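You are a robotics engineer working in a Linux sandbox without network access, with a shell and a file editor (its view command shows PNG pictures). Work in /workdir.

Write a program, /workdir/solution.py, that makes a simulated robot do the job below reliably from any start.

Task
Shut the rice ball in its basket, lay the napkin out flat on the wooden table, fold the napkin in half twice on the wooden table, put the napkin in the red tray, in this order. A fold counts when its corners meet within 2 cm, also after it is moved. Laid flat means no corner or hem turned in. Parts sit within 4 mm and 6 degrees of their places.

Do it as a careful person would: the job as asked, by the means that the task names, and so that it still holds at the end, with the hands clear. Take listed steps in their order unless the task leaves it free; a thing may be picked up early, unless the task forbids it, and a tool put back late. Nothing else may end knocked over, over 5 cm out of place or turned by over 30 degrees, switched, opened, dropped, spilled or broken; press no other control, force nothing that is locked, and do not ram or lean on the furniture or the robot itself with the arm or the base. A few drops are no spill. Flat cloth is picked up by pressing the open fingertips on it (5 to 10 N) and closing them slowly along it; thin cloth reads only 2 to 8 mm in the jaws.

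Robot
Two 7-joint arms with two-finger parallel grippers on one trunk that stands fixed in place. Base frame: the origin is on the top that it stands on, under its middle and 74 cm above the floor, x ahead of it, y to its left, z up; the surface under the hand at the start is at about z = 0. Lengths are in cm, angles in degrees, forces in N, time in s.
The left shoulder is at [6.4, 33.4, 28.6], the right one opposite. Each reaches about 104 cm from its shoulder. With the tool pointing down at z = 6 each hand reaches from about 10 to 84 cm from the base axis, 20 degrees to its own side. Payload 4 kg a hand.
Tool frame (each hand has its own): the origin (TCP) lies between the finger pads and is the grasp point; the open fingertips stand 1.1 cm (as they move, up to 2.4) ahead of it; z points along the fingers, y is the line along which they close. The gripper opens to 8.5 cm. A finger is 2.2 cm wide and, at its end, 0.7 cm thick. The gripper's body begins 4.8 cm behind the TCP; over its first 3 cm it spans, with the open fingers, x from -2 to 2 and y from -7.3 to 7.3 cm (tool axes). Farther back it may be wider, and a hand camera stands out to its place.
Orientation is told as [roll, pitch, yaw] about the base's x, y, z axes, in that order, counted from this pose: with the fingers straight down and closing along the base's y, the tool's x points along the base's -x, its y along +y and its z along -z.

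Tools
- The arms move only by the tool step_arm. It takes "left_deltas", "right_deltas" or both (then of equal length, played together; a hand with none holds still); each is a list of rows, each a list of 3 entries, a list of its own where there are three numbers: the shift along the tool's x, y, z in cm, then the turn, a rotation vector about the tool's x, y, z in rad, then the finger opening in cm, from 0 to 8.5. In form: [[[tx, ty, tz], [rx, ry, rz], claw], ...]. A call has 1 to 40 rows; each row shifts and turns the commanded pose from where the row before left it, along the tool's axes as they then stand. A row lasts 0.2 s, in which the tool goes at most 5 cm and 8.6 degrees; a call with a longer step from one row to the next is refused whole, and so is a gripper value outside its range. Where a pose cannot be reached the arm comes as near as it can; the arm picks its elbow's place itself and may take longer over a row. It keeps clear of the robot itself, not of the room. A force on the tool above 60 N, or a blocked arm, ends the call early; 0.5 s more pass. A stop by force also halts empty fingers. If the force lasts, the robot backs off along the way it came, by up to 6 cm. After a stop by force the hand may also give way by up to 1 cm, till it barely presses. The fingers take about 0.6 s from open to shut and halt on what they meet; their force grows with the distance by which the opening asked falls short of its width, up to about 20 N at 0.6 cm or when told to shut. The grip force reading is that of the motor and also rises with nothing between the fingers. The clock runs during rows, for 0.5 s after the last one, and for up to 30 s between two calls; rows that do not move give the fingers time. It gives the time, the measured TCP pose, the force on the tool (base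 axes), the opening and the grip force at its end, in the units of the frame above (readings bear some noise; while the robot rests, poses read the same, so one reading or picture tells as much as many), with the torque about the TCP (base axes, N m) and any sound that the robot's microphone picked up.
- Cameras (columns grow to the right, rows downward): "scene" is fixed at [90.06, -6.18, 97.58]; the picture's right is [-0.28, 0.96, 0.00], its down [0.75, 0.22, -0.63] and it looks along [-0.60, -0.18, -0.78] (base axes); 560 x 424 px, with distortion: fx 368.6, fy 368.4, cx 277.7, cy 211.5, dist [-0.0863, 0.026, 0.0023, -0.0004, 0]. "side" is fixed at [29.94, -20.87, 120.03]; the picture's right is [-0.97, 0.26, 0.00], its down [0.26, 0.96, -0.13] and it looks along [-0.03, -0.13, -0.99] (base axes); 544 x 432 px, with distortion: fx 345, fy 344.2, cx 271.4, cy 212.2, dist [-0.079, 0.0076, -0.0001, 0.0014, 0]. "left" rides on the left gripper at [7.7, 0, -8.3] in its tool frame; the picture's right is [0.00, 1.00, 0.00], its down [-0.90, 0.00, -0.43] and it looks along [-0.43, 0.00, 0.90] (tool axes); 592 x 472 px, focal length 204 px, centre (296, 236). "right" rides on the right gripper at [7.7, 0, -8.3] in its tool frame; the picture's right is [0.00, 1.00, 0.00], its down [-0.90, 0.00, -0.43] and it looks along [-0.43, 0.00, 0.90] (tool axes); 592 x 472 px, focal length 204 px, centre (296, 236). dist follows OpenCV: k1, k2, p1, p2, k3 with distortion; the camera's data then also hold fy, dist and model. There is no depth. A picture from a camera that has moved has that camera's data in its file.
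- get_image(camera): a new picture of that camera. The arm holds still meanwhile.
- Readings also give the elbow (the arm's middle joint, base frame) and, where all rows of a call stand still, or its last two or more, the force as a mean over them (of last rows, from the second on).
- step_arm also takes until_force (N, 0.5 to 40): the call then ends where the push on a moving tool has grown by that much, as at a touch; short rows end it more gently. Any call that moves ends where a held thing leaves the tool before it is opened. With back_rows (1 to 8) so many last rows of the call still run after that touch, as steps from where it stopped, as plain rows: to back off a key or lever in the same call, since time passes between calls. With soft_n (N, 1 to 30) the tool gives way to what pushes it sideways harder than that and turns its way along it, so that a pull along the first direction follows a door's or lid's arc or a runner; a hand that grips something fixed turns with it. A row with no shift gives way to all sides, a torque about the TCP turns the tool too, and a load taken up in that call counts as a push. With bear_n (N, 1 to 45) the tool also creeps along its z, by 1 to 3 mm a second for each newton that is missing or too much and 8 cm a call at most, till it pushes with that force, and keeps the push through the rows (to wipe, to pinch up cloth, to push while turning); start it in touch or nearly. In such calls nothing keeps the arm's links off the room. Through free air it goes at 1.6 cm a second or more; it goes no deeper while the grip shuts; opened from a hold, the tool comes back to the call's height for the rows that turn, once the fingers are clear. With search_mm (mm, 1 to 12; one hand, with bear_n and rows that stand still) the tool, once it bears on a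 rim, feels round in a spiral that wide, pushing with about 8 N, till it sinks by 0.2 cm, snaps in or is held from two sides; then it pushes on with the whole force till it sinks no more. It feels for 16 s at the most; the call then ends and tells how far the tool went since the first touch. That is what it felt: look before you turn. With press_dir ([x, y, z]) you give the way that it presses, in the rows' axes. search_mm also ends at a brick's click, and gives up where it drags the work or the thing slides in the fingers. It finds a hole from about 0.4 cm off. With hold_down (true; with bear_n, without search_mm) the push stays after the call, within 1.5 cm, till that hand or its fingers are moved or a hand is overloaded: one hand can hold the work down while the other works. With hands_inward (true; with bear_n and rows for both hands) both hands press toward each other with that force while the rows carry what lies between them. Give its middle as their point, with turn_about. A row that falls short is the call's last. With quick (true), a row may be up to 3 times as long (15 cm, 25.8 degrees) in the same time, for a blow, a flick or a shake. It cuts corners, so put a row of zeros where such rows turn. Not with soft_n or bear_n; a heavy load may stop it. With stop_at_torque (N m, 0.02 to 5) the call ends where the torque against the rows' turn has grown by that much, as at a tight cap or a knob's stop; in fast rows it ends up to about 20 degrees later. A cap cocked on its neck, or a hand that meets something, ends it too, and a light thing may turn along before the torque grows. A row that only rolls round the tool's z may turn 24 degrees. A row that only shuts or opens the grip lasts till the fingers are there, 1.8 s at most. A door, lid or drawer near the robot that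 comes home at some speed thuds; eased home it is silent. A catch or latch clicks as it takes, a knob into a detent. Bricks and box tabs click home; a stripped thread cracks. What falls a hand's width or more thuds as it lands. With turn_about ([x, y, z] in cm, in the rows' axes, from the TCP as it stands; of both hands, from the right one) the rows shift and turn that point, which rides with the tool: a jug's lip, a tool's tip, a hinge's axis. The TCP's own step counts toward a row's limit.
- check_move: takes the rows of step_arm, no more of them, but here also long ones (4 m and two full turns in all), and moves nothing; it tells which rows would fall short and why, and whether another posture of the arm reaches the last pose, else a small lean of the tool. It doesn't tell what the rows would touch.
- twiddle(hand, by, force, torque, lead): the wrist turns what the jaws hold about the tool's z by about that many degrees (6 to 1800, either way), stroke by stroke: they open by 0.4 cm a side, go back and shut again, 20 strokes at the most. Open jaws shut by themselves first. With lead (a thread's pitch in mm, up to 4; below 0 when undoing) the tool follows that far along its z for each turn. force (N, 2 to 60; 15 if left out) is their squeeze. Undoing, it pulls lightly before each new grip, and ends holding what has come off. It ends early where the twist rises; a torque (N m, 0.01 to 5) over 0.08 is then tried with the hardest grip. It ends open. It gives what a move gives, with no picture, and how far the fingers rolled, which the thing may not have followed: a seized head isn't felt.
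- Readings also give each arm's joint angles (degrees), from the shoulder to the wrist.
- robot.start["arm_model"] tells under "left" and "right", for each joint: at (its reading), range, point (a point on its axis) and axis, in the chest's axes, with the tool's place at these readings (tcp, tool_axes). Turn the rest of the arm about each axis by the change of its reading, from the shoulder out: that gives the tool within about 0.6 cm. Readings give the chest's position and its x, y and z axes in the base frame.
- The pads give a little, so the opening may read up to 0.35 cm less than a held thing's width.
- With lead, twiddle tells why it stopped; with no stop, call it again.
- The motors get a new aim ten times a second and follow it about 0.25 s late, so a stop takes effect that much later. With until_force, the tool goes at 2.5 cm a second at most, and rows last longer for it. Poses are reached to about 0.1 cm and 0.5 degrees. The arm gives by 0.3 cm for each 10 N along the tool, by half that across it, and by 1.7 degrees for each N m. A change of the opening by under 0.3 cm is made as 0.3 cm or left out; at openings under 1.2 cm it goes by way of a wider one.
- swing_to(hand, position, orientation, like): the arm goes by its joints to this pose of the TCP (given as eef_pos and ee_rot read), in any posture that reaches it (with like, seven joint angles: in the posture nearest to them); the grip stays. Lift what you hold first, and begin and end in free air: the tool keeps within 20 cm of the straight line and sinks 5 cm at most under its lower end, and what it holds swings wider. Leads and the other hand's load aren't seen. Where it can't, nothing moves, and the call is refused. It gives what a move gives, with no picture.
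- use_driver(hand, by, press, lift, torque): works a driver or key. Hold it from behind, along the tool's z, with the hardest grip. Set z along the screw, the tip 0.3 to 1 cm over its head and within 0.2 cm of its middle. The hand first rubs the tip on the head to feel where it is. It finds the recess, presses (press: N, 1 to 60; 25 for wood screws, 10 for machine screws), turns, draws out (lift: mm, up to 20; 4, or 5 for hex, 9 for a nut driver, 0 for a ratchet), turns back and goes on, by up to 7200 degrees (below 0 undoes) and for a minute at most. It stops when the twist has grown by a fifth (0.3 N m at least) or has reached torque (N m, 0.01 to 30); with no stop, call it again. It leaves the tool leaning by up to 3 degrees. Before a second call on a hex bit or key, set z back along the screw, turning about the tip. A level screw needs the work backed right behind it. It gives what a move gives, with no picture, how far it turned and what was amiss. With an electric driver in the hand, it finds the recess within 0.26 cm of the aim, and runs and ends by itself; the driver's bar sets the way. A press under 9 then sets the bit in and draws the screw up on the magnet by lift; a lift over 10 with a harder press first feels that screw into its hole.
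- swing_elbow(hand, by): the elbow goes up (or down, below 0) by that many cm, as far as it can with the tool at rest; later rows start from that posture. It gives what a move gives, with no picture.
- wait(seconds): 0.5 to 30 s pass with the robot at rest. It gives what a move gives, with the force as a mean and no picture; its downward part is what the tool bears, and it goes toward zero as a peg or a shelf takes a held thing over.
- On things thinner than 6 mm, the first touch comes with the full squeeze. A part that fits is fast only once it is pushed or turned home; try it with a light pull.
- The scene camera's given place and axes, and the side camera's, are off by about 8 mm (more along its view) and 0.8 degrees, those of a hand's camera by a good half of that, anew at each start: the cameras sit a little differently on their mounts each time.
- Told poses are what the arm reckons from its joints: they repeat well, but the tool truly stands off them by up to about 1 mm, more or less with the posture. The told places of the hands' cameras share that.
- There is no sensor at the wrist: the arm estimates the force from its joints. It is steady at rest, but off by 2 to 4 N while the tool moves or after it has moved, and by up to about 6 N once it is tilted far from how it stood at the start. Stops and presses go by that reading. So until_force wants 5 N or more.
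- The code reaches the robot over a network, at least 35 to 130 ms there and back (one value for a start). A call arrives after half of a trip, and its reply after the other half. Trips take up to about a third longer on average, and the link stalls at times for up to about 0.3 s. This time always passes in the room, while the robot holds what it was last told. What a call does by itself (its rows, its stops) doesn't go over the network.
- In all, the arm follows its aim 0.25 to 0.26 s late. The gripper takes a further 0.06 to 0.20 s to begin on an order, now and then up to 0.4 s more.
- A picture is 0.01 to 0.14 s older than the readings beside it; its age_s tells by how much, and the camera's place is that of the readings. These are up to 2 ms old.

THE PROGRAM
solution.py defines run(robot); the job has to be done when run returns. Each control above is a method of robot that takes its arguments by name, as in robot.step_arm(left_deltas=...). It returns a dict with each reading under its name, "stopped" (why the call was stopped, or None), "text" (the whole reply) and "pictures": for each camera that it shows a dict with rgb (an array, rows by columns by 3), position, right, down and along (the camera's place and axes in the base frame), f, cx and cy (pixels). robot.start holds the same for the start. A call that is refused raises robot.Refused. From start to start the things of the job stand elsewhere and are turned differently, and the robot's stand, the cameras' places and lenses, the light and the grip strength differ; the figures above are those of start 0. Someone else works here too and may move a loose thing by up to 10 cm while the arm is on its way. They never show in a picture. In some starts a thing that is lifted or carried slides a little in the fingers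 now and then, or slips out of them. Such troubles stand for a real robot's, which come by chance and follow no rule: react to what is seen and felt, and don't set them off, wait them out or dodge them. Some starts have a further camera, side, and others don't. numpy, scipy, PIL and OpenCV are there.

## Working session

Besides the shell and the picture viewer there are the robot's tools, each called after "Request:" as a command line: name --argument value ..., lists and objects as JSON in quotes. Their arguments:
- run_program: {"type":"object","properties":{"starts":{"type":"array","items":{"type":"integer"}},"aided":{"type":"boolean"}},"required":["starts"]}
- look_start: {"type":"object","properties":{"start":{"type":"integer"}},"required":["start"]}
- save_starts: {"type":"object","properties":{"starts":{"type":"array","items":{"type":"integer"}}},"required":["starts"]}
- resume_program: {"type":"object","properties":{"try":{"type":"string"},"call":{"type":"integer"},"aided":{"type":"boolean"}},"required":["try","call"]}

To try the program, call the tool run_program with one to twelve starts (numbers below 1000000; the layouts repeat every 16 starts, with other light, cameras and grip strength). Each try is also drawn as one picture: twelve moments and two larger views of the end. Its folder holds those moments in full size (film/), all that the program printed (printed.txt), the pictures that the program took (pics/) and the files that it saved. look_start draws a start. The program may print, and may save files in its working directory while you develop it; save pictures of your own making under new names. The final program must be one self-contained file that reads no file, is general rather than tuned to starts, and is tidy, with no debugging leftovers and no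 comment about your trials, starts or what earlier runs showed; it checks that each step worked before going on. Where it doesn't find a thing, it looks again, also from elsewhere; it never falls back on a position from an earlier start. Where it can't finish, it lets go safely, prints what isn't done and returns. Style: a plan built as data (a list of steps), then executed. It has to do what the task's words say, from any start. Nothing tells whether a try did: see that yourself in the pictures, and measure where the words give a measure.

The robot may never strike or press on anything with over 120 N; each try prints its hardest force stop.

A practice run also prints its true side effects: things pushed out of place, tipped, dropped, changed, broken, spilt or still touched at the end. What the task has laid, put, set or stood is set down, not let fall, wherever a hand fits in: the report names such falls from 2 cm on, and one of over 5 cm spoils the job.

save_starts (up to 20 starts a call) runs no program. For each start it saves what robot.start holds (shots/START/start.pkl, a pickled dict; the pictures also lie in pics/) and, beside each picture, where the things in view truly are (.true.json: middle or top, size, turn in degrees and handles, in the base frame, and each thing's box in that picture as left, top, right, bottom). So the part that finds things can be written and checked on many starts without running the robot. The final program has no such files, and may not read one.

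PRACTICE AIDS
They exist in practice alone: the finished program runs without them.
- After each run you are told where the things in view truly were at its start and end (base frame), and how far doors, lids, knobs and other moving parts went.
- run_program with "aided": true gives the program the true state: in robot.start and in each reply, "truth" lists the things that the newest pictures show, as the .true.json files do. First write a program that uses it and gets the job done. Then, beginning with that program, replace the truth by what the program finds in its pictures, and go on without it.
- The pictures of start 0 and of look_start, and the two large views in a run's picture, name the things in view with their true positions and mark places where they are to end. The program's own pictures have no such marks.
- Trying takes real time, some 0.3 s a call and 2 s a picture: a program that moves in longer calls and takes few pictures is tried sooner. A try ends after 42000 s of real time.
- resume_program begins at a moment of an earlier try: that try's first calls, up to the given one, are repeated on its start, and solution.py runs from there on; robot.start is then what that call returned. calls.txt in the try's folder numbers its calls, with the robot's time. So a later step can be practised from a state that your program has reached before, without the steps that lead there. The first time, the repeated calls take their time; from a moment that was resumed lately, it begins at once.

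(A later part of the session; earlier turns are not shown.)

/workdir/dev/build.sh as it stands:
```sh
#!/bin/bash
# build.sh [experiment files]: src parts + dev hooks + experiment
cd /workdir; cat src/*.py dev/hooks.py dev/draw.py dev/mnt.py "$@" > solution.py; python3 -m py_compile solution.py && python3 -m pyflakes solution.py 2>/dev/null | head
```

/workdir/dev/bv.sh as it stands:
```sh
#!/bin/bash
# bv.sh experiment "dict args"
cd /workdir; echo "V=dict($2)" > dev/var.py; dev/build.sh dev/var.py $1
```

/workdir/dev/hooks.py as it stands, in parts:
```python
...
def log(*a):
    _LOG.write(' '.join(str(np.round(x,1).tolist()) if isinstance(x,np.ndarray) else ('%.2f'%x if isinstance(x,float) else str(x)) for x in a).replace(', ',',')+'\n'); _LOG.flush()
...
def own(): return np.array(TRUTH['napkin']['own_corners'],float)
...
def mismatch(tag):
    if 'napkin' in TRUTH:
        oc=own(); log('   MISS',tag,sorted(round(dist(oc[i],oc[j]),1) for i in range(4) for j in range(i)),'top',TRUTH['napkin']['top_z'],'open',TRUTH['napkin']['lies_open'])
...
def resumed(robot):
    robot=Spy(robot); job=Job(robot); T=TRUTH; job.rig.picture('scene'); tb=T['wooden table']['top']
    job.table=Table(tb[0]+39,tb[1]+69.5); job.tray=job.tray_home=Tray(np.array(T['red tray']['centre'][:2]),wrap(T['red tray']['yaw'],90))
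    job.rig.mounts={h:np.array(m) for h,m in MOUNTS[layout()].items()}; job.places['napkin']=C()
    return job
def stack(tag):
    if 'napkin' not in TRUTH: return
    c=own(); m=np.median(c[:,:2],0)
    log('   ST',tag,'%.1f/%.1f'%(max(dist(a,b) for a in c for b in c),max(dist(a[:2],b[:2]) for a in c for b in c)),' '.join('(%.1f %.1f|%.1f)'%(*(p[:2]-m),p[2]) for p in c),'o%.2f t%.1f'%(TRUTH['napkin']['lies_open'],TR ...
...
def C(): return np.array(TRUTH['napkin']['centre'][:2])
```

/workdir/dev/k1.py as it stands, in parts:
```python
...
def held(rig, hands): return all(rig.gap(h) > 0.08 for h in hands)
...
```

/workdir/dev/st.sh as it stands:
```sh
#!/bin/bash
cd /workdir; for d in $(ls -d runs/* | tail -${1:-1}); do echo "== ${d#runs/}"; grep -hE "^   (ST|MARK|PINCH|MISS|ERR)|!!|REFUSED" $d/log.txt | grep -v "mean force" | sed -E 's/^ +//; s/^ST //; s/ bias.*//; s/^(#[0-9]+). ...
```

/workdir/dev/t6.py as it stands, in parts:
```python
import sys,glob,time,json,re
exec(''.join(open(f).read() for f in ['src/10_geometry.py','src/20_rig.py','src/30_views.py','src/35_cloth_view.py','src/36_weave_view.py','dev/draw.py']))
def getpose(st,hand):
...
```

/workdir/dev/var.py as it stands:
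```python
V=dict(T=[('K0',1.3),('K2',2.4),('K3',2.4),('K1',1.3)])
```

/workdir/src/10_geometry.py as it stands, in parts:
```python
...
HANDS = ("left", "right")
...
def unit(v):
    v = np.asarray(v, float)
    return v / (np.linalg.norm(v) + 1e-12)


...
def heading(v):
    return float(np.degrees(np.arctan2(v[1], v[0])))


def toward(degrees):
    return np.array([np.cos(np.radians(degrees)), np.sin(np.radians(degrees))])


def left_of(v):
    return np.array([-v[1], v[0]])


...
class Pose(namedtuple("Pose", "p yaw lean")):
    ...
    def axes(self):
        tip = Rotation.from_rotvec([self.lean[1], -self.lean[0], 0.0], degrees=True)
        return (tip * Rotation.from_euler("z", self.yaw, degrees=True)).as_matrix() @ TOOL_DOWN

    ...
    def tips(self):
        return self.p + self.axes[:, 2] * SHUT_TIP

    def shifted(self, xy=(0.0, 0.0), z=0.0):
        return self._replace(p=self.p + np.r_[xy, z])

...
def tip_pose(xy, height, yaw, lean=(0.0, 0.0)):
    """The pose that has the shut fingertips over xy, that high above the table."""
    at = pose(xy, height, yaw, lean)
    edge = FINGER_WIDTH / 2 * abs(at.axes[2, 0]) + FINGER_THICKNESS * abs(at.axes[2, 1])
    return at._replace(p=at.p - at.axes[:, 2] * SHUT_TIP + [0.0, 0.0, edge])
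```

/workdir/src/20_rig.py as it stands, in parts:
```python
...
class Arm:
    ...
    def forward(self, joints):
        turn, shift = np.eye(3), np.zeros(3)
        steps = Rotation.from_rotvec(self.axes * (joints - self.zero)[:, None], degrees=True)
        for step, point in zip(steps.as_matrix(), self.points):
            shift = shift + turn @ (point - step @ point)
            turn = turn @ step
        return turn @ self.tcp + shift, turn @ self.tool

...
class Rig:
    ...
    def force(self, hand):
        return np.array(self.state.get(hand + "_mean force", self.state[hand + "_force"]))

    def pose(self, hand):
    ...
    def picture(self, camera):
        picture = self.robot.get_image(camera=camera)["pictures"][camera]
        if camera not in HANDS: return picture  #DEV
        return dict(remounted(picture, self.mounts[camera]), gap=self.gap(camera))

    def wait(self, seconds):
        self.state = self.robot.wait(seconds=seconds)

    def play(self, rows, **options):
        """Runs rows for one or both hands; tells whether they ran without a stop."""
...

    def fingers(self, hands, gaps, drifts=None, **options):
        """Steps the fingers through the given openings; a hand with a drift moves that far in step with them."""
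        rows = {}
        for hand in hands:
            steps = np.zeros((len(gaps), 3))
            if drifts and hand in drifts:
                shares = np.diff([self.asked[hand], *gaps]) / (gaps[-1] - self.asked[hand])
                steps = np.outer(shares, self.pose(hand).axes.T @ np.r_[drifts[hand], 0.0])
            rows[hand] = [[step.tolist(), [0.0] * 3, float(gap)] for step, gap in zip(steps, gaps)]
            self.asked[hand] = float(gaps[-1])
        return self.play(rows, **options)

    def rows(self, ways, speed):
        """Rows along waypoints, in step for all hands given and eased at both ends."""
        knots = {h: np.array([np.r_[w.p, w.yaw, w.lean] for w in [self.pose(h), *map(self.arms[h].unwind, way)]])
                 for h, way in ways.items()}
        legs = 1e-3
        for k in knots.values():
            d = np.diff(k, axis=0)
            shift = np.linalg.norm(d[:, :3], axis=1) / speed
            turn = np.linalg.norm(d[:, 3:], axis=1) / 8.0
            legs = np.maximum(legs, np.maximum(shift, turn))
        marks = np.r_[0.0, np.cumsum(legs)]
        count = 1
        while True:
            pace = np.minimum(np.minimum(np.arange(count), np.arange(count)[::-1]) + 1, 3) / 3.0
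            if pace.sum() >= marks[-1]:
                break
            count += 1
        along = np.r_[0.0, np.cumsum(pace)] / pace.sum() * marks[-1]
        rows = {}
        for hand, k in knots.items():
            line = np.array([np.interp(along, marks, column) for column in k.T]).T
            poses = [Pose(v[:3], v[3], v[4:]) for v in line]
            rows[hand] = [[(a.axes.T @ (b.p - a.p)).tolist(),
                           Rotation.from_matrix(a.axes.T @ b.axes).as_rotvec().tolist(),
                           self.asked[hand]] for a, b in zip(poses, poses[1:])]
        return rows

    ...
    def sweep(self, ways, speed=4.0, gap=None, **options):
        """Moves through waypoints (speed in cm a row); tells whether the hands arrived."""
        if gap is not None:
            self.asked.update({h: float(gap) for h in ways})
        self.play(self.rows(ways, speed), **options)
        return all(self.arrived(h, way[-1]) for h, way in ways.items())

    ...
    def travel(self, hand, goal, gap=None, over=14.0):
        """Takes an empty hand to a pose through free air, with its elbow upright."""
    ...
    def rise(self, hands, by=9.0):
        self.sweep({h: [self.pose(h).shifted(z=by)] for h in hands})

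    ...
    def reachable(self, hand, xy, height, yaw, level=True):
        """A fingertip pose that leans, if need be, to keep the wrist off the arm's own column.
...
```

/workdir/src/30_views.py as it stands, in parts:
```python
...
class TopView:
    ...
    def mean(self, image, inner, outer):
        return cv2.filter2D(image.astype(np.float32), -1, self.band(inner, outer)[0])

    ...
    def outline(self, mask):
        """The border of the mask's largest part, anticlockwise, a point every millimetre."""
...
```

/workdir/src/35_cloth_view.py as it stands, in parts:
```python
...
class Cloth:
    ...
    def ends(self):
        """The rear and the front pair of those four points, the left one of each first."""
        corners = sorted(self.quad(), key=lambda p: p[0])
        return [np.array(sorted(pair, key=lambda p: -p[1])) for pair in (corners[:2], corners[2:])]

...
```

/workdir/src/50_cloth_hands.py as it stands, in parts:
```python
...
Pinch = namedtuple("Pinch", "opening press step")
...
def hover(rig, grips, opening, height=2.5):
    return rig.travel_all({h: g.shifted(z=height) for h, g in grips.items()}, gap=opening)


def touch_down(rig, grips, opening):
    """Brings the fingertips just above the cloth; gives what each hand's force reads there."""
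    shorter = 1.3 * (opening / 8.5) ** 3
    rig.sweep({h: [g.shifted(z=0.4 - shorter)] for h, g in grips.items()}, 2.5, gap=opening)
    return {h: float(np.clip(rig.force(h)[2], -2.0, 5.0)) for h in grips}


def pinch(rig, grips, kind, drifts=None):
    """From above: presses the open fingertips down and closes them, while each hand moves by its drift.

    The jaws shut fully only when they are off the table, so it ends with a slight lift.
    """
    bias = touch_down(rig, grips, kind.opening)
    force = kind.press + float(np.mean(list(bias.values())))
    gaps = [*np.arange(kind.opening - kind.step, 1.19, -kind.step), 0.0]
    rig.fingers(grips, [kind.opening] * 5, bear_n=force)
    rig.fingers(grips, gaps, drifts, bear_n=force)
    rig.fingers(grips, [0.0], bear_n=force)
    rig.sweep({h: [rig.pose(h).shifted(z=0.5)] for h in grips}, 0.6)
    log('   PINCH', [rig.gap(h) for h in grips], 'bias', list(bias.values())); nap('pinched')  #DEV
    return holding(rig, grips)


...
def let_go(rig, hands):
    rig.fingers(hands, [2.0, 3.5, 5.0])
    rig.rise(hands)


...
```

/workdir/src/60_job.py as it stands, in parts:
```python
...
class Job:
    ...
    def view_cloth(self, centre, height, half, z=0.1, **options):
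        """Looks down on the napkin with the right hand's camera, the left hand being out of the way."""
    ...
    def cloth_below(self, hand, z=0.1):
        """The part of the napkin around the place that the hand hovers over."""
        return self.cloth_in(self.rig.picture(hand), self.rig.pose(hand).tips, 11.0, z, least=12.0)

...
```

View /workdir/v/a.png

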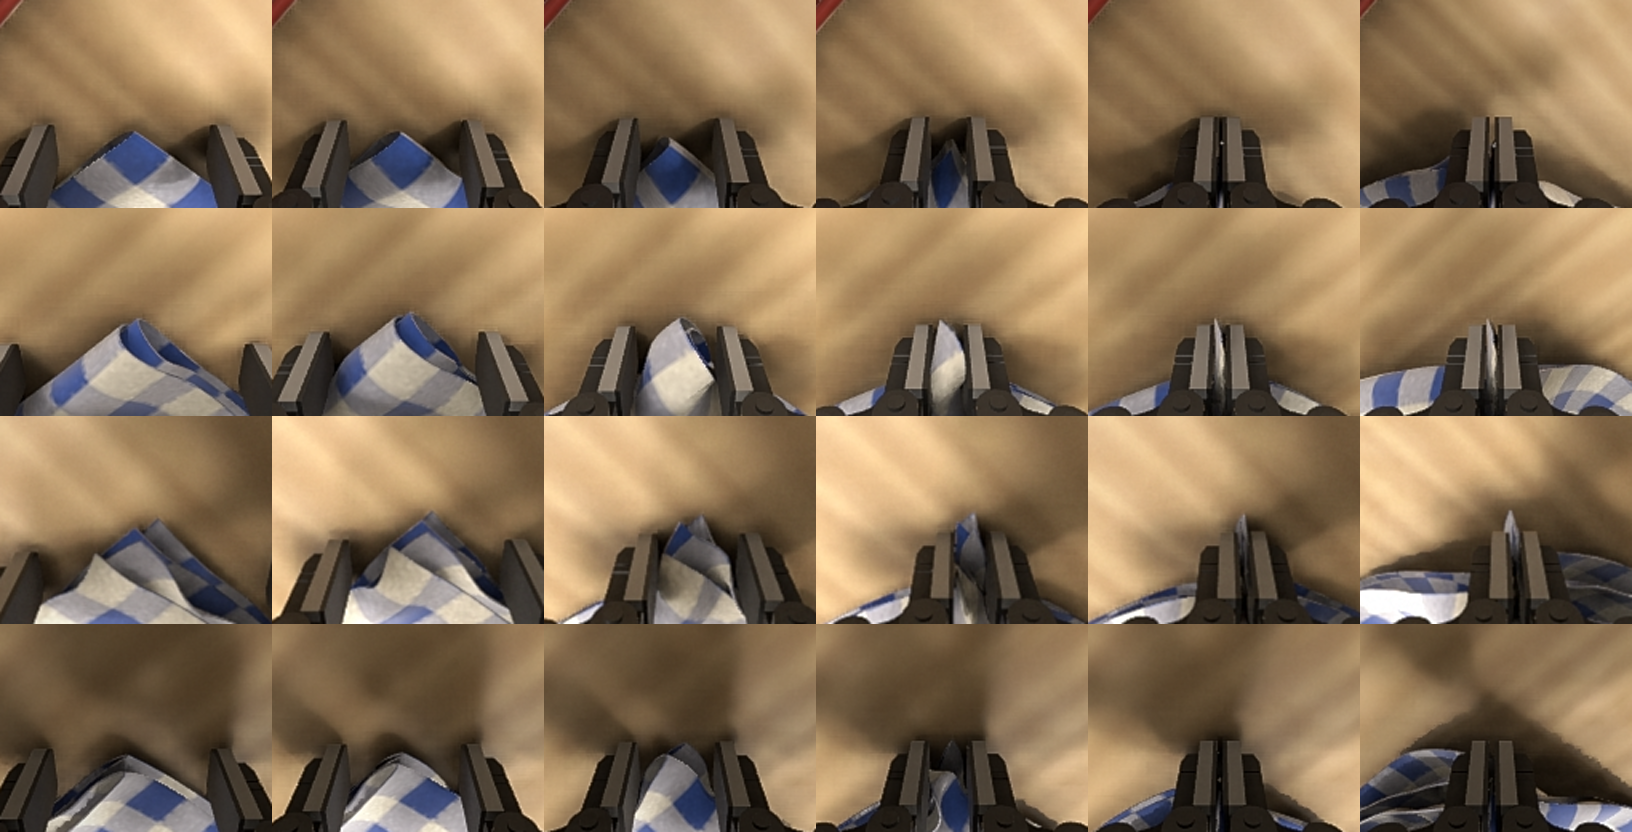

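```bash
cd /workdir
cat > dev/e31.py <<'E'
SIDE={'left':1,'right':-1}
def squeeze(job,hand,tip,inward,depth,drift=None,z=.3):
    rig=job.rig; K=Pinch(min(8.5,2*(depth+1.1)+1.2),6.,.5)
    grip=rig.reachable(hand,tip+inward*depth,0.,heading(inward)); hover(rig,{hand:grip},K.opening,10.)
    cloth=job.cloth_below(hand,z); near=cloth.outline[np.linalg.norm(cloth.outline-tip,axis=1)<5.]-tip
    u,v=toward(heading(inward)+45),toward(heading(inward)-45); d=u*np.percentile(near@u,12)+v*np.percentile(near@v,12)
    log('   MARK corner',hand,d)
    return pinch(rig,{hand:grip.shifted(d)},K,None if drift is None else {hand:drift*.707*(depth+1.1)})
def take_front(job,first,depths):
    rig=job.rig; tips=dict(zip(HANDS,job.cloth.ends()[1])); across=unit(tips['left']-tips['right']); back=left_of(across)
    second=[h for h in HANDS if h!=first][0]
    rig.travel(second,pose(tips[second]+across*SIDE[second]*12,16.,heading(back-across*SIDE[second])))
    squeeze(job,first,tips[first],unit(back-across*SIDE[first]),depths[0],-across*SIDE[first]*V.get('d1',1.))
    at=rig.pose(first); rig.go(first,tip_pose(at.tips[:2],.6,at.yaw,-across*SIDE[first]*V.get('lean',20.)),speed=1.5)
    squeeze(job,second,tips[second],unit(back-across*SIDE[second]),depths[1],-across*SIDE[second]); stack('pinched')
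    return -back
class Carry:
    def __init__(s,rig):
        s.rig=rig; s.held={h:rig.pose(h) for h in HANDS}; s.mid=(s.held['left'].tips+s.held['right'].tips)[:2]/2
    def go(s,pts,speed):
        s.rig.sweep({h:[tip_pose(a.tips[:2]+p-s.mid,z,a.yaw,a.lean) for p,z in pts] for h,a in s.held.items()},speed)
def S(job):
    rig=job.rig; first=V.get('first','left'); second=[h for h in HANDS if h!=first][0]; D=V.get('D',(1.8,2.2))
    way=take_front(job,first,D); c=Carry(rig); top=34.; p0=np.array([48.,c.mid[1]])
    c.go([(c.mid,4.),(c.mid-way*3,.6*top),(p0,.95*top),(p0,top)],3.5); rig.wait(1.); stack('hung'); rig.picture('scene')
    c.go([(p0-way*g,z) for g,z in ((5.,top-4.5),(14.,21.),(V.get('back',24.),V.get('low',12.)))],2.5); stack('back'); rig.picture('scene')
    p1=p0-way*V.get('back',24.)
    c.go([(p1+way*g,z) for g,z in ((4.,10.5),(9.,7.5))],2.); stack('near')
    oc=own(); lowc=oc[np.argsort(oc[:,2])[:2]].mean(0)[:2]; at=rig.pose(second); rig.picture('left'); rig.picture('right')
    tip=at.tips[:2]-toward(at.yaw)*D[1]; p2=p1+way*9+lowc-tip+np.array(V.get('off',(0,0)))
    c.go([(p2-way*1.5,3.5),(p2,V.get('end',.6))],1.5); stack('laid')
    rig.fingers([first],[2.,3.5,5.]); rig.rise([first]); stack('first open')
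    rig.fingers([second],[2.,3.5,5.]); rig.rise([second]); stack('released')
def T1(job):
    rig=job.rig; way=take_front(job,V.get('first','left'),V.get('DT',(2.2,2.4))); c=Carry(rig); top=16.5; p0=np.array([24.,c.mid[1]]); run=22.
    c.go([(c.mid,2.5),(c.mid*.7+p0*.3,.6*top),(c.mid*.3+p0*.7,.95*top),(p0,top)],3.); rig.wait(1.); stack('hung'); rig.picture('scene')
    c.go([(p0+way*g,z) for g,z in ((5.,top-3.5),((run+3.5)/2,top/2-.3),(run-1.5,2.6),(run,.4))],2.2); stack('laid')
    let_go(rig,HANDS); stack('released')
def run(robot):
    job=resumed(robot); rig=job.rig
    for k,name in enumerate(V['do'].split()):
        log('   VIEW'); job.view_cloth(C(),46. if name=='S' else 30.,24. if name=='S' else 16.,.3); log('   MARK',name,rig.robot.n); stack('before')
        globals()[name](job)
    log('   VIEW'); job.view_cloth(C(),30.,16.,.3); stack('end')
E
cat > dev/seq.py <<'E'
"""seq.py out cols [run dir]: scene pictures (cropped) and the overhead views of a try, in order"""
import sys,glob,re,cv2,numpy as np
d=sys.argv[3] if len(sys.argv)>3 else sorted(glob.glob('/workdir/runs/*'))[-1]; L=open(d+'/log.txt').read().split('\n'); T=[]; view=False
for l in L[2:]:
    if l.startswith('   VIEW'): view=True
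    m=re.match(r'#(\d+) pic (\w+)',l)
    if m and int(m[1])>1:
        im=cv2.imread('%s/p%03d_%s.png'%(d,int(m[1]),m[2]))
        if m[2]=='scene': T.append(cv2.resize(im[120:380,190:450],(340,340),interpolation=cv2.INTER_CUBIC))
        elif view: T.append(cv2.resize(im[10:270,166:426],(340,340),interpolation=cv2.INTER_CUBIC)); view=False
c=int(sys.argv[2])
while len(T)%c: T.append(0*T[0])
cv2.imwrite(sys.argv[1],np.vstack([np.hstack(T[i:i+c]) for i in range(0,len(T),c)]))
E
dev/bv.sh dev/e31.py "do='S T1'"
```

```text
(no output)
```

Request:
resume_program --try "049_start114" --call 145 --aided true

```text
start 114: the program ran to its end; ended at 341 s after 58 calls; force stops 0; side effects: rice tray was pushed out of place; picture: runs/056_start114/film.png
truly, at the start (base frame, cm): rice basket middle [43.6, -55.7, 4.0], turned 107.0 degrees; sticky rice ball middle [36.9, -66.2, 2.2], turned 1.0 degrees; woven lid middle [37.5, -85.1, 3.6], turned 150.0 degrees; napkin middle [15.5, -86.2, 1.7], its own corners [[20.6, -82.9, 0.1], [25.5, -90.4, 0.8], [16.0, -95.5, 0.1], [3.2, -81.4, 0.1]], 33% lying open; wooden table top [16.5, -27.5, 0.0], turned -90.0 degrees; rice tray top [37.8, -6.6, 0.4], turned 113.0 degrees; red tray middle [37.8, -6.6, 1.0], turned 113.0 degrees
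truly, at the end (base frame, cm): rice basket middle [43.7, -55.7, 4.0], turned 107.0 degrees; woven lid middle [43.7, -55.8, 7.6], turned 147.0 degrees; napkin middle [38.0, 4.6, 0.7], its own corners [[44.6, -5.1, 0.1], [47.2, -1.1, 0.2], [46.5, -1.5, 0.6], [46.8, -1.9, 1.0]], 26% lying open; wooden table top [16.5, -27.5, 0.0], turned -90.0 degrees; rice tray top [38.2, 27.5, 0.4], turned 90.0 degrees; red tray middle [38.2, 27.5, 1.0], turned 90.0 degrees
```

```bash
cd /workdir; dev/st.sh; python3 dev/seq.py v/a.png 3
```

```text
== 056_start114
MARK S 3
before 35.7/35.7 (-17.4 -0.2|1.0) (-17.9 0.2|0.1) (17.4 0.1|0.2) (17.8 -0.1|0.3) o0.51 t1.5
MARK corner left [-0.1,-0.3]
PINCH [0.21]
MARK corner right [0.5,-0.4]
PINCH [0.24]
pinched 34.1/34.1 (-16.4 -2.0|1.1) (-17.2 -1.3|0.1) (16.4 1.6|0.2) (16.8 1.3|1.0) o0.44 t3.8
hung 32.0/4.8 (-2.2 -2.0|4.3) (-1.9 0.8|3.1) (1.8 0.2|34.0) (2.2 -0.2|34.8) o0.08 t37.1
back 22.1/18.5 (7.9 -2.8|0.1) (10.2 0.1|0.1) (-8.3 0.1|12.1) (-7.9 -0.1|12.8) o0.31 t15.2
near 12.1/9.3 (3.3 -2.2|0.1) (5.6 0.7|0.1) (-3.7 0.2|7.5) (-3.3 -0.2|8.3) o0.28 t10.7
laid 3.8/3.8 (-0.2 -2.4|0.1) (2.2 0.6|0.1) (-0.2 0.2|0.7) (0.2 -0.2|1.4) o0.25 t3.8
first open 4.2/4.2 (-0.1 -2.0|0.1) (2.3 1.3|0.1) (-0.4 0.1|0.7) (0.0 -0.2|1.5) o0.25 t4.1
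released 4.2/4.2 (-0.1 -1.7|0.1) (2.4 1.7|0.1) (-0.4 0.5|0.2) (0.1 -0.5|1.0) o0.26 t4.2
MARK T1 34
before 4.2/4.2 (-0.1 -1.7|0.1) (2.4 1.7|0.1) (-0.4 0.5|0.2) (0.1 -0.5|1.0) o0.26 t4.2
MARK corner left [1.1,-0.2]
PINCH [0.24]
MARK corner right [2.4,-0.7]
PINCH [0.24]
pinched 2.1/0.9 (-0.2 0.2|0.2) (0.1 -0.1|0.4) (-0.1 0.1|1.3) (0.5 -0.4|2.1) o0.20 t5.4
hung 2.1/1.0 (-0.2 0.3|16.6) (0.1 -0.1|16.7) (-0.1 0.0|17.6) (0.4 -0.4|18.4) o0.10 t21.0
laid 5.1/4.7 (-1.5 -4.2|0.1) (0.1 0.1|0.6) (-0.1 0.3|1.5) (0.5 -0.1|2.3) o0.23 t5.0
released 4.8/4.8 (-2.0 -3.4|0.1) (0.6 0.6|0.2) (-0.1 0.2|0.6) (0.1 -0.2|1.0) o0.26 t3.2
end 4.8/4.8 (-2.0 -3.4|0.1) (0.6 0.6|0.2) (-0.1 0.2|0.6) (0.1 -0.2|1.0) o0.26 t3.2
```

View /workdir/v/a.png

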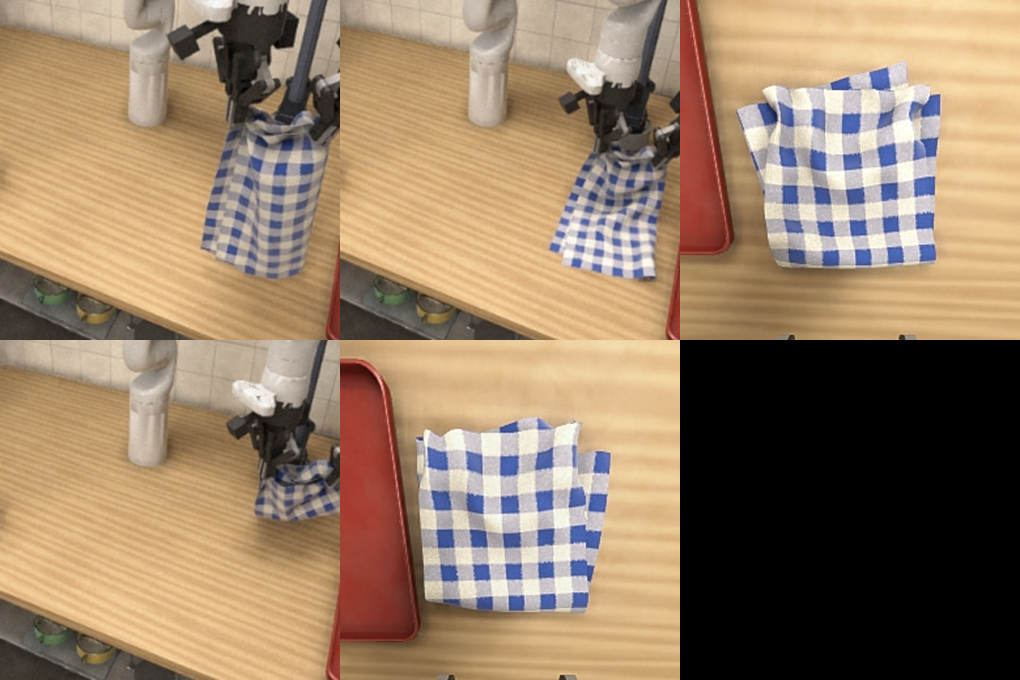

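```bash
cd /workdir
cat dev/fl.sh; dev/fl.sh 044 112 113 114 115 116 117 118 119 120 121 122 123 | cut -c1-230 | head -90
```

```text
#!/bin/bash
# fl.sh run starts... : condensed flatten log
cd /workdir; r=$1; shift
for s in "$@"; do echo "== $s"; awk '/STEP make_room/{f=1} f' runs/${r}_start$s/log.txt | grep -E "^   (Q|A|D|PINCH|CORNER|TIGHT|FLAT|NAP v|HEMS)|^STEP" | sed -E 's/^ +//; s/NAP (v[0-9]+) .*\]\] ([0-9.]+) top.*/\1:\2/; s/stopped in row.*\[/stop [/; s/ bias.*//; s/ off.*//; s/HEMS (\[[^]]*\]).*/HEMS \1/; s/CORNER (.)[a-z]* \[[^]]*\]/C\1/; s/ most [0-9.]*//; s/np.float64//g; s/^(STEP.*)/\1@/' | tr '\n' '|' | tr '@' '\n'; done
== 112
STEP make_room True t=100 call 63
|v01:0.35|v02:0.35|v03:0.35|Q [3.2,-74.1] blue 0|PINCH [0.33]|v04:0.30|A 0.38 (1,1) way 1|v05:0.30|Cl [-0.6,4.0]|PINCH [0.25]|TIGHT to 38.38 stop [0.25,0.25]|v06:0.50|D [(0.72,(0,0))]|v07:0.50|Cr [-0.1,0.4]|PINCH [0.2]|TIGHT to 33
|Q [40.9,-14.8] blue 0|PINCH [0.2]|v10:0.40|A 0.91 (0,1) way -1|v11:0.40|Cl [0.7,-0.1]|PINCH [0.2]|TIGHT to 41.88 None [0.2,0.2]|v12:0.45|D [(0.82,(1,1)),((0.08),(0,0))]|v13:0.45|Cr [-0.7,-0.5]|PINCH [0.12]|TIGHT to 32.98 None [0.
|Q [27.4,-14.3] blue 1|PINCH [0.2]|v15:0.37|A 0.46 (0,0) way 1|v16:0.37|Cl [-2.8,3.8]|PINCH [0.2]|TIGHT to 42.09 None [0.2,0.2]|v17:0.44|D [(0.55,(0,0))]|v18:0.44|Cr [-3.6,-1.5]|PINCH [0.15]|TIGHT to 29.36 stop [0.2,0.15]|v19:0.83
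|HEMS [3.3,8.9,7.8,3.2]|v20:0.83|Cl [2.4,0.6]|v21:0.83|Cr [-0.5,1.0]|PINCH [0.2,0.15]|TIGHT to 32.69 None [0.2,0.15]|v22:0.89|FLAT? area 0.919 marks 91 spread False 0.89|v23:0.93|FLAT? area 0.955 marks 94 spread False 0.93|STEP la
|HEMS [5.8,5.0,8.5,8.1]|v24:0.93|Cl None|v25:0.93|FLAT? area 0.963 marks 96 spread False 0.93|v26:0.96|FLAT? area 0.996 marks 99 spread False 0.96|v27:0.98|FLAT? area 0.977 marks 99 spread False 0.98|STEP lay_out False t=489 call 
|HEMS [8.5,8.2,7.2,6.5]|v28:0.98|Cl [1.6,-0.1]|v29:0.98|Cr [-0.6,-0.6]|PINCH [0.15,0.15]|TIGHT to 33.14 None [0.15,0.15]|v30:0.94|FLAT? area 0.972 marks 96 spread False 0.94|v31:0.99|FLAT? area 0.998 marks 95 spread False 0.99|v32
|== 113
STEP make_room True t=108 call 65
|v01:0.37|v02:0.37|v03:0.37|Q [13.2,-64.1] blue 0|PINCH [0.24]|v04:0.37|A 0.89 (1,0) way 1|v05:0.37|Cl [-1.0,-1.0]|PINCH [0.16]|TIGHT to 42.07 None [0.16,0.24]|v06:0.46|D [(0.91,(0,0))]|v07:0.46|Cr [-0.1,0.7]|PINCH [0.12]|TIGHT to
|HEMS [8.9,8.7,7.3,8.9]|v11:0.96|Cl [0.3,-0.3]|v12:0.96|Cr [-3.8,0.8]|PINCH [0.16,0.16]|TIGHT to 33.28 None [0.16,0.16]|v13:0.92|FLAT? area 0.953 marks 78 spread False 0.92|v14:0.98|FLAT? area 1.007 marks 99 spread False 0.98|v15:
|HEMS [9.0,8.5,8.3,9.0]|v16:0.98|Cl [-0.5,0.1]|v17:0.98|Cr [-7.7,2.5]|PINCH [0.2,0.2]|TIGHT to 32.24 stop [0.2,0.2]|v18:0.89|FLAT? area 0.921 marks 86 spread False 0.89|v19:0.96|FLAT? area 1.005 marks 99 spread False 0.96|v20:0.99
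|HEMS [8.9,7.0,7.9,8.4]|v21:0.99|Cl [3.6,3.0]|v22:0.99|Cr [-0.6,0.4]|PINCH [0.16,0.2]|TIGHT to 32.91 None [0.16,0.2]|v23:0.95|FLAT? area 0.986 marks 97 spread False 0.95|v24:0.99|FLAT? area 0.992 marks 100 spread False 0.99|v25:1.
|HEMS [8.4,8.8,8.6,6.6]|v26:1.00|Cl [2.1,-0.0]|v27:1.00|Cr [-8.5,1.9]|PINCH [0.2,0.96]|TIGHT to 32.94 None [0.2,0.96]|v28:0.95|FLAT? area 0.987 marks 99 spread False 0.95|v29:0.98|FLAT? area 0.995 marks 99 spread False 0.98|v30:0.
|HEMS [7.1,2.3,9.0,8.5]|v31:0.99|Cl [-0.8,2.3]|v32:0.99|Cr [1.5,-0.4]|PINCH [0.2,0.16]|TIGHT to 32.78 None [0.2,0.16]|v33:0.95|FLAT? area 0.982 marks 97 spread False 0.95|v34:0.98|FLAT? area 0.988 marks 100 spread False 0.98|v35:1
|== 114
STEP make_room True t=98 call 64
|v01:0.33|v02:0.33|v03:0.33|v04:0.33|Q [2.6,-87.5] blue 0|PINCH [0.24]|v05:0.25|A 0.72 (1,0) way 1|v06:0.25|Cl [-0.2,-0.3]|PINCH [0.15]|TIGHT to 38.96 stop [0.21,0.24]|v07:0.51|D [(0.87,(1,1)),((0.09),(1,1))]|v08:0.51|Cr [-0.4,-1.
|PINCH [0.36,0.21]|v11:0.53|STEP fold_once False t=243 call 140
|Q [49.1,-15.2] blue 0|PINCH [0.21]|v12:0.28|A 0.86 (1,1) way 1|v13:0.28|Cl [-1.1,0.6]|PINCH [0.15]|TIGHT to 35.77 stop [0.15,0.21]|v14:0.65|D [(0.9,(0,1))]|v15:0.65|Cr [-1.7,-1.6]|PINCH [0.15]|TIGHT to 33.14 None [0.15,0.15]|v16:
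|HEMS [5.5,8.5,8.8,3.5]|Q [47.2,3.0] blue 0|PINCH [0.99]|v19:0.25|A 0.32 (1,0) way 1|v20:0.25|Cl [1.1,0.7]|PINCH [0.21]|TIGHT to 38.77 stop [0.21,0.96]|v21:0.34|D [(0.89,(0,0))]|v22:0.34|Cr [-0.4,0.3]|PINCH [0.21]|TIGHT to 32.55 N
|HEMS [6.3,8.9,2.0,3.8]|v24:0.75|Cl None|v25:0.75|Cr [-3.2,-1.3]|PINCH [0.24,0.0]|v26:0.71|Cl None|v27:0.71|FLAT? area 0.733 marks 63 spread False 0.71|STEP lay_out False t=468 call 253
|HEMS [2.0,5.7,3.6,6.0]|v28:0.71|Cl [2.9,-3.5]|v29:0.71|Cr None|PINCH [0.21,0.24]|TIGHT to 30.78 stop [0.21,0.24]|v30:0.68|FLAT? area 0.710 marks 69 spread False 0.68|STEP lay_out False t=504 call 270
|Q [44.3,-13.9] blue 1|PINCH [0.21]|v31:0.34|A 0.64 (1,1) way 1|v32:0.34|Cl [4.2,2.2]|PINCH [0.21]|TIGHT to 41.65 None [0.21,0.21]|v33:0.57|D [(0.58,(0,0))]|v34:0.57|Cr [-6.4,-4.9]|PINCH [0.15]|TIGHT to 32.64 None [0.21,0.15]|v35:
|== 115
STEP make_room True t=113 call 65
|v01:0.34|v02:0.34|v03:0.34|Q [15.0,-71.2] blue 1|PINCH [0.19]|v04:0.36|A 0.93 (1,0) way -1|v05:0.36|Cl [-0.6,-0.0]|PINCH [0.16]|TIGHT to 41.98 None [0.16,0.19]|v06:0.65|D [(0.92,(0,0))]|v07:0.65|Cr [-0.1,-0.4]|PINCH [0.19]|TIGHT 
|HEMS [6.9,8.4,8.8,8.2]|v10:0.96|Cl [1.7,-2.6]|v11:0.96|Cr [1.3,-2.1]|PINCH [0.16,0.16]|TIGHT to 32.72 None [0.16,0.16]|v12:0.96|FLAT? area 0.987 marks 97 spread True 0.96|v13:0.98|FLAT? area 0.984 marks 92 spread False 0.98|v14:0
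|PINCH [0.19,0.26]|v15:0.51|STEP fold_once True t=322 call 173
|v16:0.51|PINCH [0.35]|v17:0.25|STEP fold_again True t=357 call 190
|v18:0.25|Cl [-1.6,-1.8]|v19:0.25|Cr [0.5,-2.1]|PINCH [0.19,0.29]|v20:0.24|STEP put_in_tray True t=406 call 224
|STEP return_tray True t=425 call 236
|== 116
STEP make_room True t=118 call 82
|v01:0.28|v02:0.28|v03:0.28|v04:0.28|Q [14.2,-69.2] blue 1|PINCH [0.24]|v05:0.32|A 0.89 (1,0) way -1|v06:0.32|Cl [1.0,-0.9]|PINCH [0.16]|TIGHT to 41.88 None [0.16,0.24]|v07:0.59|D [(0.92,(0,0))]|v08:0.59|Cr [-0.0,0.2]|PINCH [0.19]
|HEMS [8.2,7.3,8.4,2.9]|v12:0.96|Cl [1.0,-4.3]|v13:0.96|Cr [-0.6,0.4]|PINCH [0.16,0.19]|TIGHT to 32.74 stop [0.16,0.19]|v14:0.93|FLAT? area 0.967 marks 99 spread False 0.93|v15:0.96|FLAT? area 0.978 marks 98 spread False 0.96|v16:
|HEMS [5.0,7.7,6.6,8.3]|v17:0.96|Cl [1.2,-3.4]|v18:0.96|Cr [-0.5,0.6]|PINCH [0.16,0.19]|TIGHT to 32.80 stop [0.16,0.19]|v19:0.91|FLAT? area 0.944 marks 92 spread False 0.91|v20:0.96|FLAT? area 0.983 marks 99 spread False 0.96|v21:
|HEMS [2.0,7.4,7.5,8.3]|v22:0.98|Cl [1.9,-1.7]|v23:0.98|Cr [0.2,0.2]|PINCH [0.16,0.19]|TIGHT to 32.88 None [0.16,0.19]|v24:0.93|FLAT? area 0.964 marks 98 spread False 0.93|v25:0.96|FLAT? area 0.986 marks 98 spread False 0.96|v26:0
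|HEMS [8.4,7.1,7.1,7.8]|v27:0.97|Cl [2.7,-2.2]|v28:0.97|Cr [0.6,0.9]|PINCH [0.16,0.19]|TIGHT to 32.64 stop [0.16,0.19]|v29:0.94|FLAT? area 0.972 marks 97 spread False 0.94|v30:0.96|FLAT? area 0.976 marks 95 spread False 0.96|v31:0
|HEMS [7.2,8.3,4.5,7.3]|v32:0.97|Cl [1.2,-2.3]|v33:0.97|Cr [0.7,-0.4]|PINCH [0.16,0.19]|TIGHT to 32.94 None [0.16,0.19]|v34:0.95|FLAT? area 0.981 marks 98 spread False 0.95|v35:0.97|FLAT? area 0.975 marks 93 spread False 0.97|v36:
|== 117
STEP make_room True t=95 call 64
|v01:0.34|v02:0.34|v03:0.34|Q [14.1,-70.7] blue 1|PINCH [1.04]|v04:0.31|A 0.60 (0,1) way 1|v05:0.31|Cl [-0.1,1.4]|PINCH [0.21]|TIGHT to 32.59 stop [0.21,0.29]|v06:0.73|D []|v07:0.77|FLAT? area 0.809 marks 79 spread False 0.77|STEP
|HEMS [5.9,9.2,8.2,4.4]|v08:0.77|Cl [-0.3,1.0]|v09:0.77|Cr [1.8,1.1]|PINCH [0.21,0.21]|TIGHT to 32.47 stop [0.21,0.21]|v10:0.93|FLAT? area 0.968 marks 97 spread False 0.93|v11:0.99|FLAT? area 1.000 marks 98 spread False 0.99|v12:0
|PINCH [0.23,0.21]|v13:0.51|STEP fold_once True t=256 call 153
|v14:0.51|PINCH [0.39]|v15:0.25|STEP fold_again True t=289 call 170
|v16:0.25|Cl [-5.9,0.9]|v17:0.25|Cr [3.6,0.5]|PINCH [0.31,0.81]|v18:0.24|STEP put_in_tray True t=339 call 204
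|STEP return_tray True t=359 call 216
|== 118
STEP make_room True t=98 call 64
|v01:0.34|v02:0.34|v03:0.34|v04:0.34|Q [15.6,-78.7] blue 1|PINCH [0.2]|v05:0.43|A 0.92 (1,0) way -1|v06:0.43|Cl [0.4,0.8]|PINCH [0.2]|TIGHT to 41.91 None [0.2,0.2]|v07:0.58|D [(0.88,(0,0))]|v08:0.58|Cr [-1.4,-0.9]|PINCH [0.16]|TIG
|PINCH [0.2,0.23]|v12:0.51|STEP fold_once True t=264 call 149
|v13:0.51|PINCH [0.43]|v14:0.26|STEP fold_again True t=298 call 166
|v15:0.26|Cl [-5.2,2.8]|v16:0.26|Cr [-0.7,-6.3]|PINCH [0.49,0.4]|v17:0.23|STEP put_in_tray True t=350 call 201
|STEP return_tray True t=370 call 213
|== 119
STEP make_room True t=98 call 65
|v01:0.31|v02:0.31|v03:0.31|v04:0.31|v05:0.31|Q [11.6,-69.3] blue 1|PINCH [0.19]|v06:0.24|A 0.76 (1,0) way -1|v07:0.24|Cl [-3.8,2.5]|PINCH [0.84]|TIGHT to 29.59 stop [0.89,0.19]|v08:0.41|D [(0.85,(1,1))]|v09:0.41|Cr [0.1,-1.6]|PIN
|Q [48.2,10.7] blue 0|PINCH [0.24]|v12:0.18|A 0.13 (0,0) way 1|v13:0.18|Cl [1.4,-0.7]|PINCH [0.27]|TIGHT to 33.71 stop [0.27,0.24]|v14:0.35|D [(0.6,(0,1)),(0.55,(0,1))]|v15:0.35|Cr [-0.8,-1.2]|PINCH [0.16]|TIGHT to 31.65 stop [0.2
|HEMS [7.6,9.4,9.1,2.8]|v18:0.95|Cl [-3.8,-6.7]|v19:0.95|Cr [1.5,-2.2]|PINCH [0.16,0.19]|TIGHT to 32.68 stop [0.16,0.19]|v20:0.90|FLAT? area 0.942 marks 89 spread False 0.90|v21:0.92|FLAT? area 0.963 marks 90 spread False 0.92|STE
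|HEMS [8.3,3.4,8.6,8.0]|v22:0.92|Cl [-4.4,-3.9]|v23:0.92|Cr [-1.2,2.5]|PINCH [0.16,0.19]|TIGHT to 33.14 None [0.11,0.19]|v24:0.91|FLAT? area 0.956 marks 89 spread False 0.91|v25:0.93|FLAT? area 0.971 marks 90 spread False 0.93|v26
|HEMS [4.8,5.8,6.7,6.5]|v27:0.94|Cl [-7.3,-5.3]|v28:0.94|Cr [-0.7,1.2]|PINCH [0.16,0.19]|TIGHT to 31.11 stop [0.16,0.19]|v29:0.86|FLAT? area 0.889 marks 81 spread False 0.86|STEP lay_out False t=436 call 235
|HEMS [4.8,2.8,4.6,3.0]|v30:0.86|Cl [-3.7,1.0]|v31:0.86|Cr [-1.8,1.1]|PINCH [0.19,0.16]|TIGHT to 33.14 None [0.19,0.19]|v32:0.89|FLAT? area 0.928 marks 90 spread False 0.89|v33:0.93|FLAT? area 0.966 marks 90 spread False 0.93|STEP
|== 120
STEP make_room True t=108 call 65
|v01:0.36|v02:0.36|v03:0.36|Q [19.9,-67.9] blue 1|PINCH [0.2]|v04:0.38|A 0.91 (0,1) way 1|v05:0.38|Cl [-1.3,-0.2]|PINCH [0.16]|TIGHT to 41.85 None [0.16,0.2]|v06:0.31|D [(0.87,(1,1))]|v07:0.31|Cr [-2.7,-1.4]|PINCH [0.2]|TIGHT to 3
|PINCH [0.2,0.29]|v11:0.50|STEP fold_once True t=270 call 148
|v12:0.50|PINCH [0.4]|v13:0.26|STEP fold_again True t=305 call 165
|v14:0.26|Cl [0.9,0.1]|v15:0.26|Cr [3.5,-2.6]|PINCH [0.29,0.29]|v16:0.25|STEP put_in_tray True t=357 call 199
|STEP return_tray True t=377 call 211
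|== 121
STEP make_room True t=101 call 64
|v01:0.33|v02:0.33|v03:0.33|Q [11.4,-77.7] blue 0|PINCH [0.21]|v04:0.32|A 0.89 (0,1) way -1|v05:0.32|Cl [0.3,-1.1]|PINCH [0.15]|TIGHT to 41.80 None [0.15,0.21]|v06:0.46|D [(0.33,(1,0))]|v07:0.46|Cr [-4.1,-3.7]|PINCH [0.72]|TIGHT t
|HEMS [4.7,0.9,3.9,9.2]|v09:0.80|Cl [-2.7,4.3]|v10:0.80|Cr [-1.1,4.2]|PINCH [0.15,0.21]|TIGHT to 28.94 stop [0.15,0.15]|v11:0.83|FLAT? area 0.854 marks 79 spread False 0.83|STEP lay_out False t=242 call 128
|HEMS [6.2,6.7,5.9,5.0]|v12:0.83|Cl [-6.7,-2.4]|v13:0.83|Cr [-3.8,1.5]|PINCH [0.25,0.25]|TIGHT to 26.74 stop [0.25,0.25]|v14:0.80|FLAT? area 0.826 marks 79 spread False 0.80|STEP lay_out False t=272 call 143
|HEMS [4.6,3.6,2.0,8.8]|v15:0.80|Cl [-2.6,-2.9]|v16:0.80|Cr [-3.9,-2.4]|PINCH [0.15,0.15]|TIGHT to 27.77 stop [0.15,0.15]|v17:0.83|FLAT? area 0.853 marks 80 spread False 0.83|STEP lay_out False t=309 call 160
|HEMS [5.0,5.3,4.9,5.8]|v18:0.83|Cl [-8.0,-0.8]|v19:0.83|Cr [-5.8,1.5]|PINCH [0.21,0.25]|TIGHT to 26.55 stop [0.21,0.25]|v20:0.77|FLAT? area 0.795 marks 72 spread False 0.77|STEP lay_out False t=352 call 179
|Q [22.4,3.9] blue 0|PINCH [0.91]|v21:0.31|A 0.67 (1,0) way 1|v22:0.31|Cl [-0.4,2.9]|PINCH [0.21]|TIGHT to 32.19 stop [0.21,0.8]|v23:0.59|D []|v24:0.61|v25:0.61|FLAT? area 0.643 marks 32 spread False 0.61|STEP lay_out False t=413 
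|== 122
STEP make_room True t=99 call 65
|v01:0.32|v02:0.32|v03:0.32|Q [6.4,-84.8] blue 0|PINCH [0.24]|v04:0.27|A 0.83 (1,1) way 1|v05:0.27|Cl [0.6,-2.4]|PINCH [0.24]|TIGHT to 32.32 stop [0.24,0.27]|v06:0.54|D [(0.93,(0,1))]|v07:0.54|Cr [-1.5,-1.5]|PINCH [0.15]|TIGHT to 
|HEMS [4.0,-0.9,3.6,9.1]|v09:0.75|Cl [-3.3,-2.8]|v10:0.75|Cr [-4.8,0.0]|PINCH [0.15,0.21]|TIGHT to 33.36 None [0.15,0.21]|v11:0.94|FLAT? area 0.970 marks 97 spread False 0.94|v12:0.98|FLAT? area 0.990 marks 99 spread False 0.98|v1
|PINCH [0.24,0.24]|v14:0.51|STEP fold_once True t=300 call 163
|v15:0.51|PINCH [0.39]|v16:0.25|STEP fold_again True t=333 call 180
|v17:0.25|Cl [-2.6,2.4]|v18:0.25|Cr [4.0,-1.7]|PINCH [0.24,0.39]|v19:0.23|STEP put_in_tray True t=387 call 215
|STEP return_tray True t=406 call 227
|== 123
STEP make_room True t=98 call 67
|v01:0.28|v02:0.28|v03:0.28|v04:0.28|Q [6.2,-75.0] blue 1|PINCH [0.8]|v05:0.39|A 0.84 (1,0) way -1|v06:0.39|Cl [0.2,-0.5]|PINCH [0.2]|TIGHT to 41.93 None [0.2,0.8]|v07:0.62|D [(0.66,(0,1))]|v08:0.62|Cr [-9.1,-3.6]|PINCH [0.2]|TIGH
```

```bash
cd /workdir; python3 - <<'E'
import re
p='src/20_rig.py'; s=open(p).read()
old=s[s.index('    def fingers(self'):s.index('    def rows(self')]
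new='''    def fingers(self, hands, gaps, drifts=None, tilts=None, **options):
        """Steps the fingers through the given openings; in step with them a hand moves by its drift and leans by its tilt."""
        rows = {}
        for hand in hands:
            shares = np.diff([self.asked[hand], *gaps]) / (gaps[-1] - self.asked[hand] or 1.0)
            drift, tilt = ((given or {}).get(hand, np.zeros(2)) for given in (drifts, tilts))
            shift, turn = np.array([[*drift, 0.0], np.radians([tilt[1], -tilt[0], 0.0])]) @ self.pose(hand).axes
            rows[hand] = [[(share * shift).tolist(), (share * turn).tolist(), float(gap)] for share, gap in zip(shares, gaps)]
            self.asked[hand] = float(gaps[-1])
        return self.play(rows, **options)

'''
s=s.replace(old,new); open(p,'w').write(s)
p='src/50_cloth_hands.py'; s=open(p).read()
s=s.replace('def pinch(rig, grips, kind, drifts=None):','def pinch(rig, grips, kind, drifts=None, tilts=None):').replace('rig.fingers(grips, gaps, drifts, bear_n=force)','rig.fingers(grips, gaps, drifts, tilts, bear_n=force)')
open(p,'w').write(s)
E
cat > dev/e32.py <<'E'
def run(robot):
    job=resumed(robot); rig=job.rig; h='right'
    if V.get('Z'):
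        for spot,tag in (((35,-14),'table'),((35,2),'two')):
            g=tip_pose(spot,0.,180.); hover(rig,{h:g},4.); b=touch_down(rig,{h:g},4.)[h]; rig.fingers([h],[4.]*10,bear_n=8+b); s=rig.state
            log('   MARK',tag,'%.3f'%s[h+'_eef_pos'][2],np.array(s[h+'_ee_rot'])*10,rig.force(h),b); rig.rise([h],4.)
        g=tip_pose((35,-8.75+1.5),0.,180.); hover(rig,{h:g},4.); b=touch_down(rig,{h:g},4.)[h]
        for k in range(6):
            rig.play({h:[[[0,0,0],(rig.pose(h).axes.T@np.radians([1.*(k>0),0,0])).tolist(),4.]]+[[[0,0,0],[0,0,0],4.]]*7},bear_n=8+b); s=rig.state
            log('   MARK lean %.2f z %.3f'%(rig.pose(h).lean[1],s[h+'_eef_pos'][2]),rig.force(h),np.array(s[h+'_moment'])*10)
        rig.rise([h],4.)
    for k,t in enumerate(V['T']):
        t=dict(dict(op=4.,press=8.,step=.4,clear=.5,lean=1.8,tilt=3.1),**t); job.view_cloth(C(),46.,24.,.2)
        rear,front=job.cloth.ends(); along=unit(front[1]-rear[1]); w=left_of(along)
        edge=rear[1]+along*t['x']; grip=tip_pose(edge+w*(t['op']/2-t['clear']),0.,heading(w)+90,w*t['lean'])
        hover(rig,{h:grip},t['op'],10.); cloth=job.cloth_below(h,.2)
        b=cloth.outline-edge; b=b[(abs(b@along)<.8)&(abs(b@w)<5.)]; d=float(np.percentile(b@w,25)); grip=grip.shifted(w*d); log('   MARK',t,d)
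        pinch(rig,{h:grip},Pinch(t['op'],t['press'],t['step']),{h:w*t['op']/2},{h:w*t['tilt']}); log('   SHOT'); rig.picture(h)
        at=rig.pose(h); rig.go(h,at.shifted(z=3.5),speed=1.5); log('   SHOT'); rig.picture(h); log('   MARK lean',at.lean)
        rig.go(h,at,speed=1.5); rig.fingers([h],[1.5,3.]); rig.sweep({h:[at.shifted(-w*1.5,1.),at.shifted(-w*5,1.),at.shifted(-w*5,8)]},1.5)
E
dev/bv.sh dev/e32.py "Z=1,T=[dict(x=17.5),dict(x=8.),dict(x=27.)]"
```

```text
(no output)
```

Request:
resume_program --try "049_start114" --call 145 --aided true

```text
start 114: the program ran to its end; ended at 339 s after 63 calls; force stops 0; side effects: rice tray was pushed out of place; picture: runs/057_start114/film.png
truly, at the start (base frame, cm): rice basket middle [43.6, -55.7, 4.0], turned 107.0 degrees; sticky rice ball middle [36.9, -66.2, 2.2], turned 1.0 degrees; woven lid middle [37.5, -85.1, 3.6], turned 150.0 degrees; napkin middle [15.5, -86.2, 1.7], its own corners [[20.6, -82.9, 0.1], [25.5, -90.4, 0.8], [16.0, -95.5, 0.1], [3.2, -81.4, 0.1]], 33% lying open; wooden table top [16.5, -27.5, 0.0], turned -90.0 degrees; rice tray top [37.8, -6.6, 0.4], turned 113.0 degrees; red tray middle [37.8, -6.6, 1.0], turned 113.0 degrees
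truly, at the end (base frame, cm): rice basket middle [43.7, -55.7, 4.0], turned 107.0 degrees; woven lid middle [43.7, -55.8, 7.6], turned 147.0 degrees; napkin middle [34.5, -0.8, 0.3], its own corners [[17.7, -10.0, 0.7], [18.0, -8.7, 0.1], [50.8, -9.4, 0.1], [50.7, -10.0, 0.1]], 48% lying open; wooden table top [16.5, -27.5, 0.0], turned -90.0 degrees; rice tray top [38.1, 27.4, 0.4], turned 90.0 degrees; red tray middle [38.1, 27.4, 1.0], turned 90.0 degrees
```

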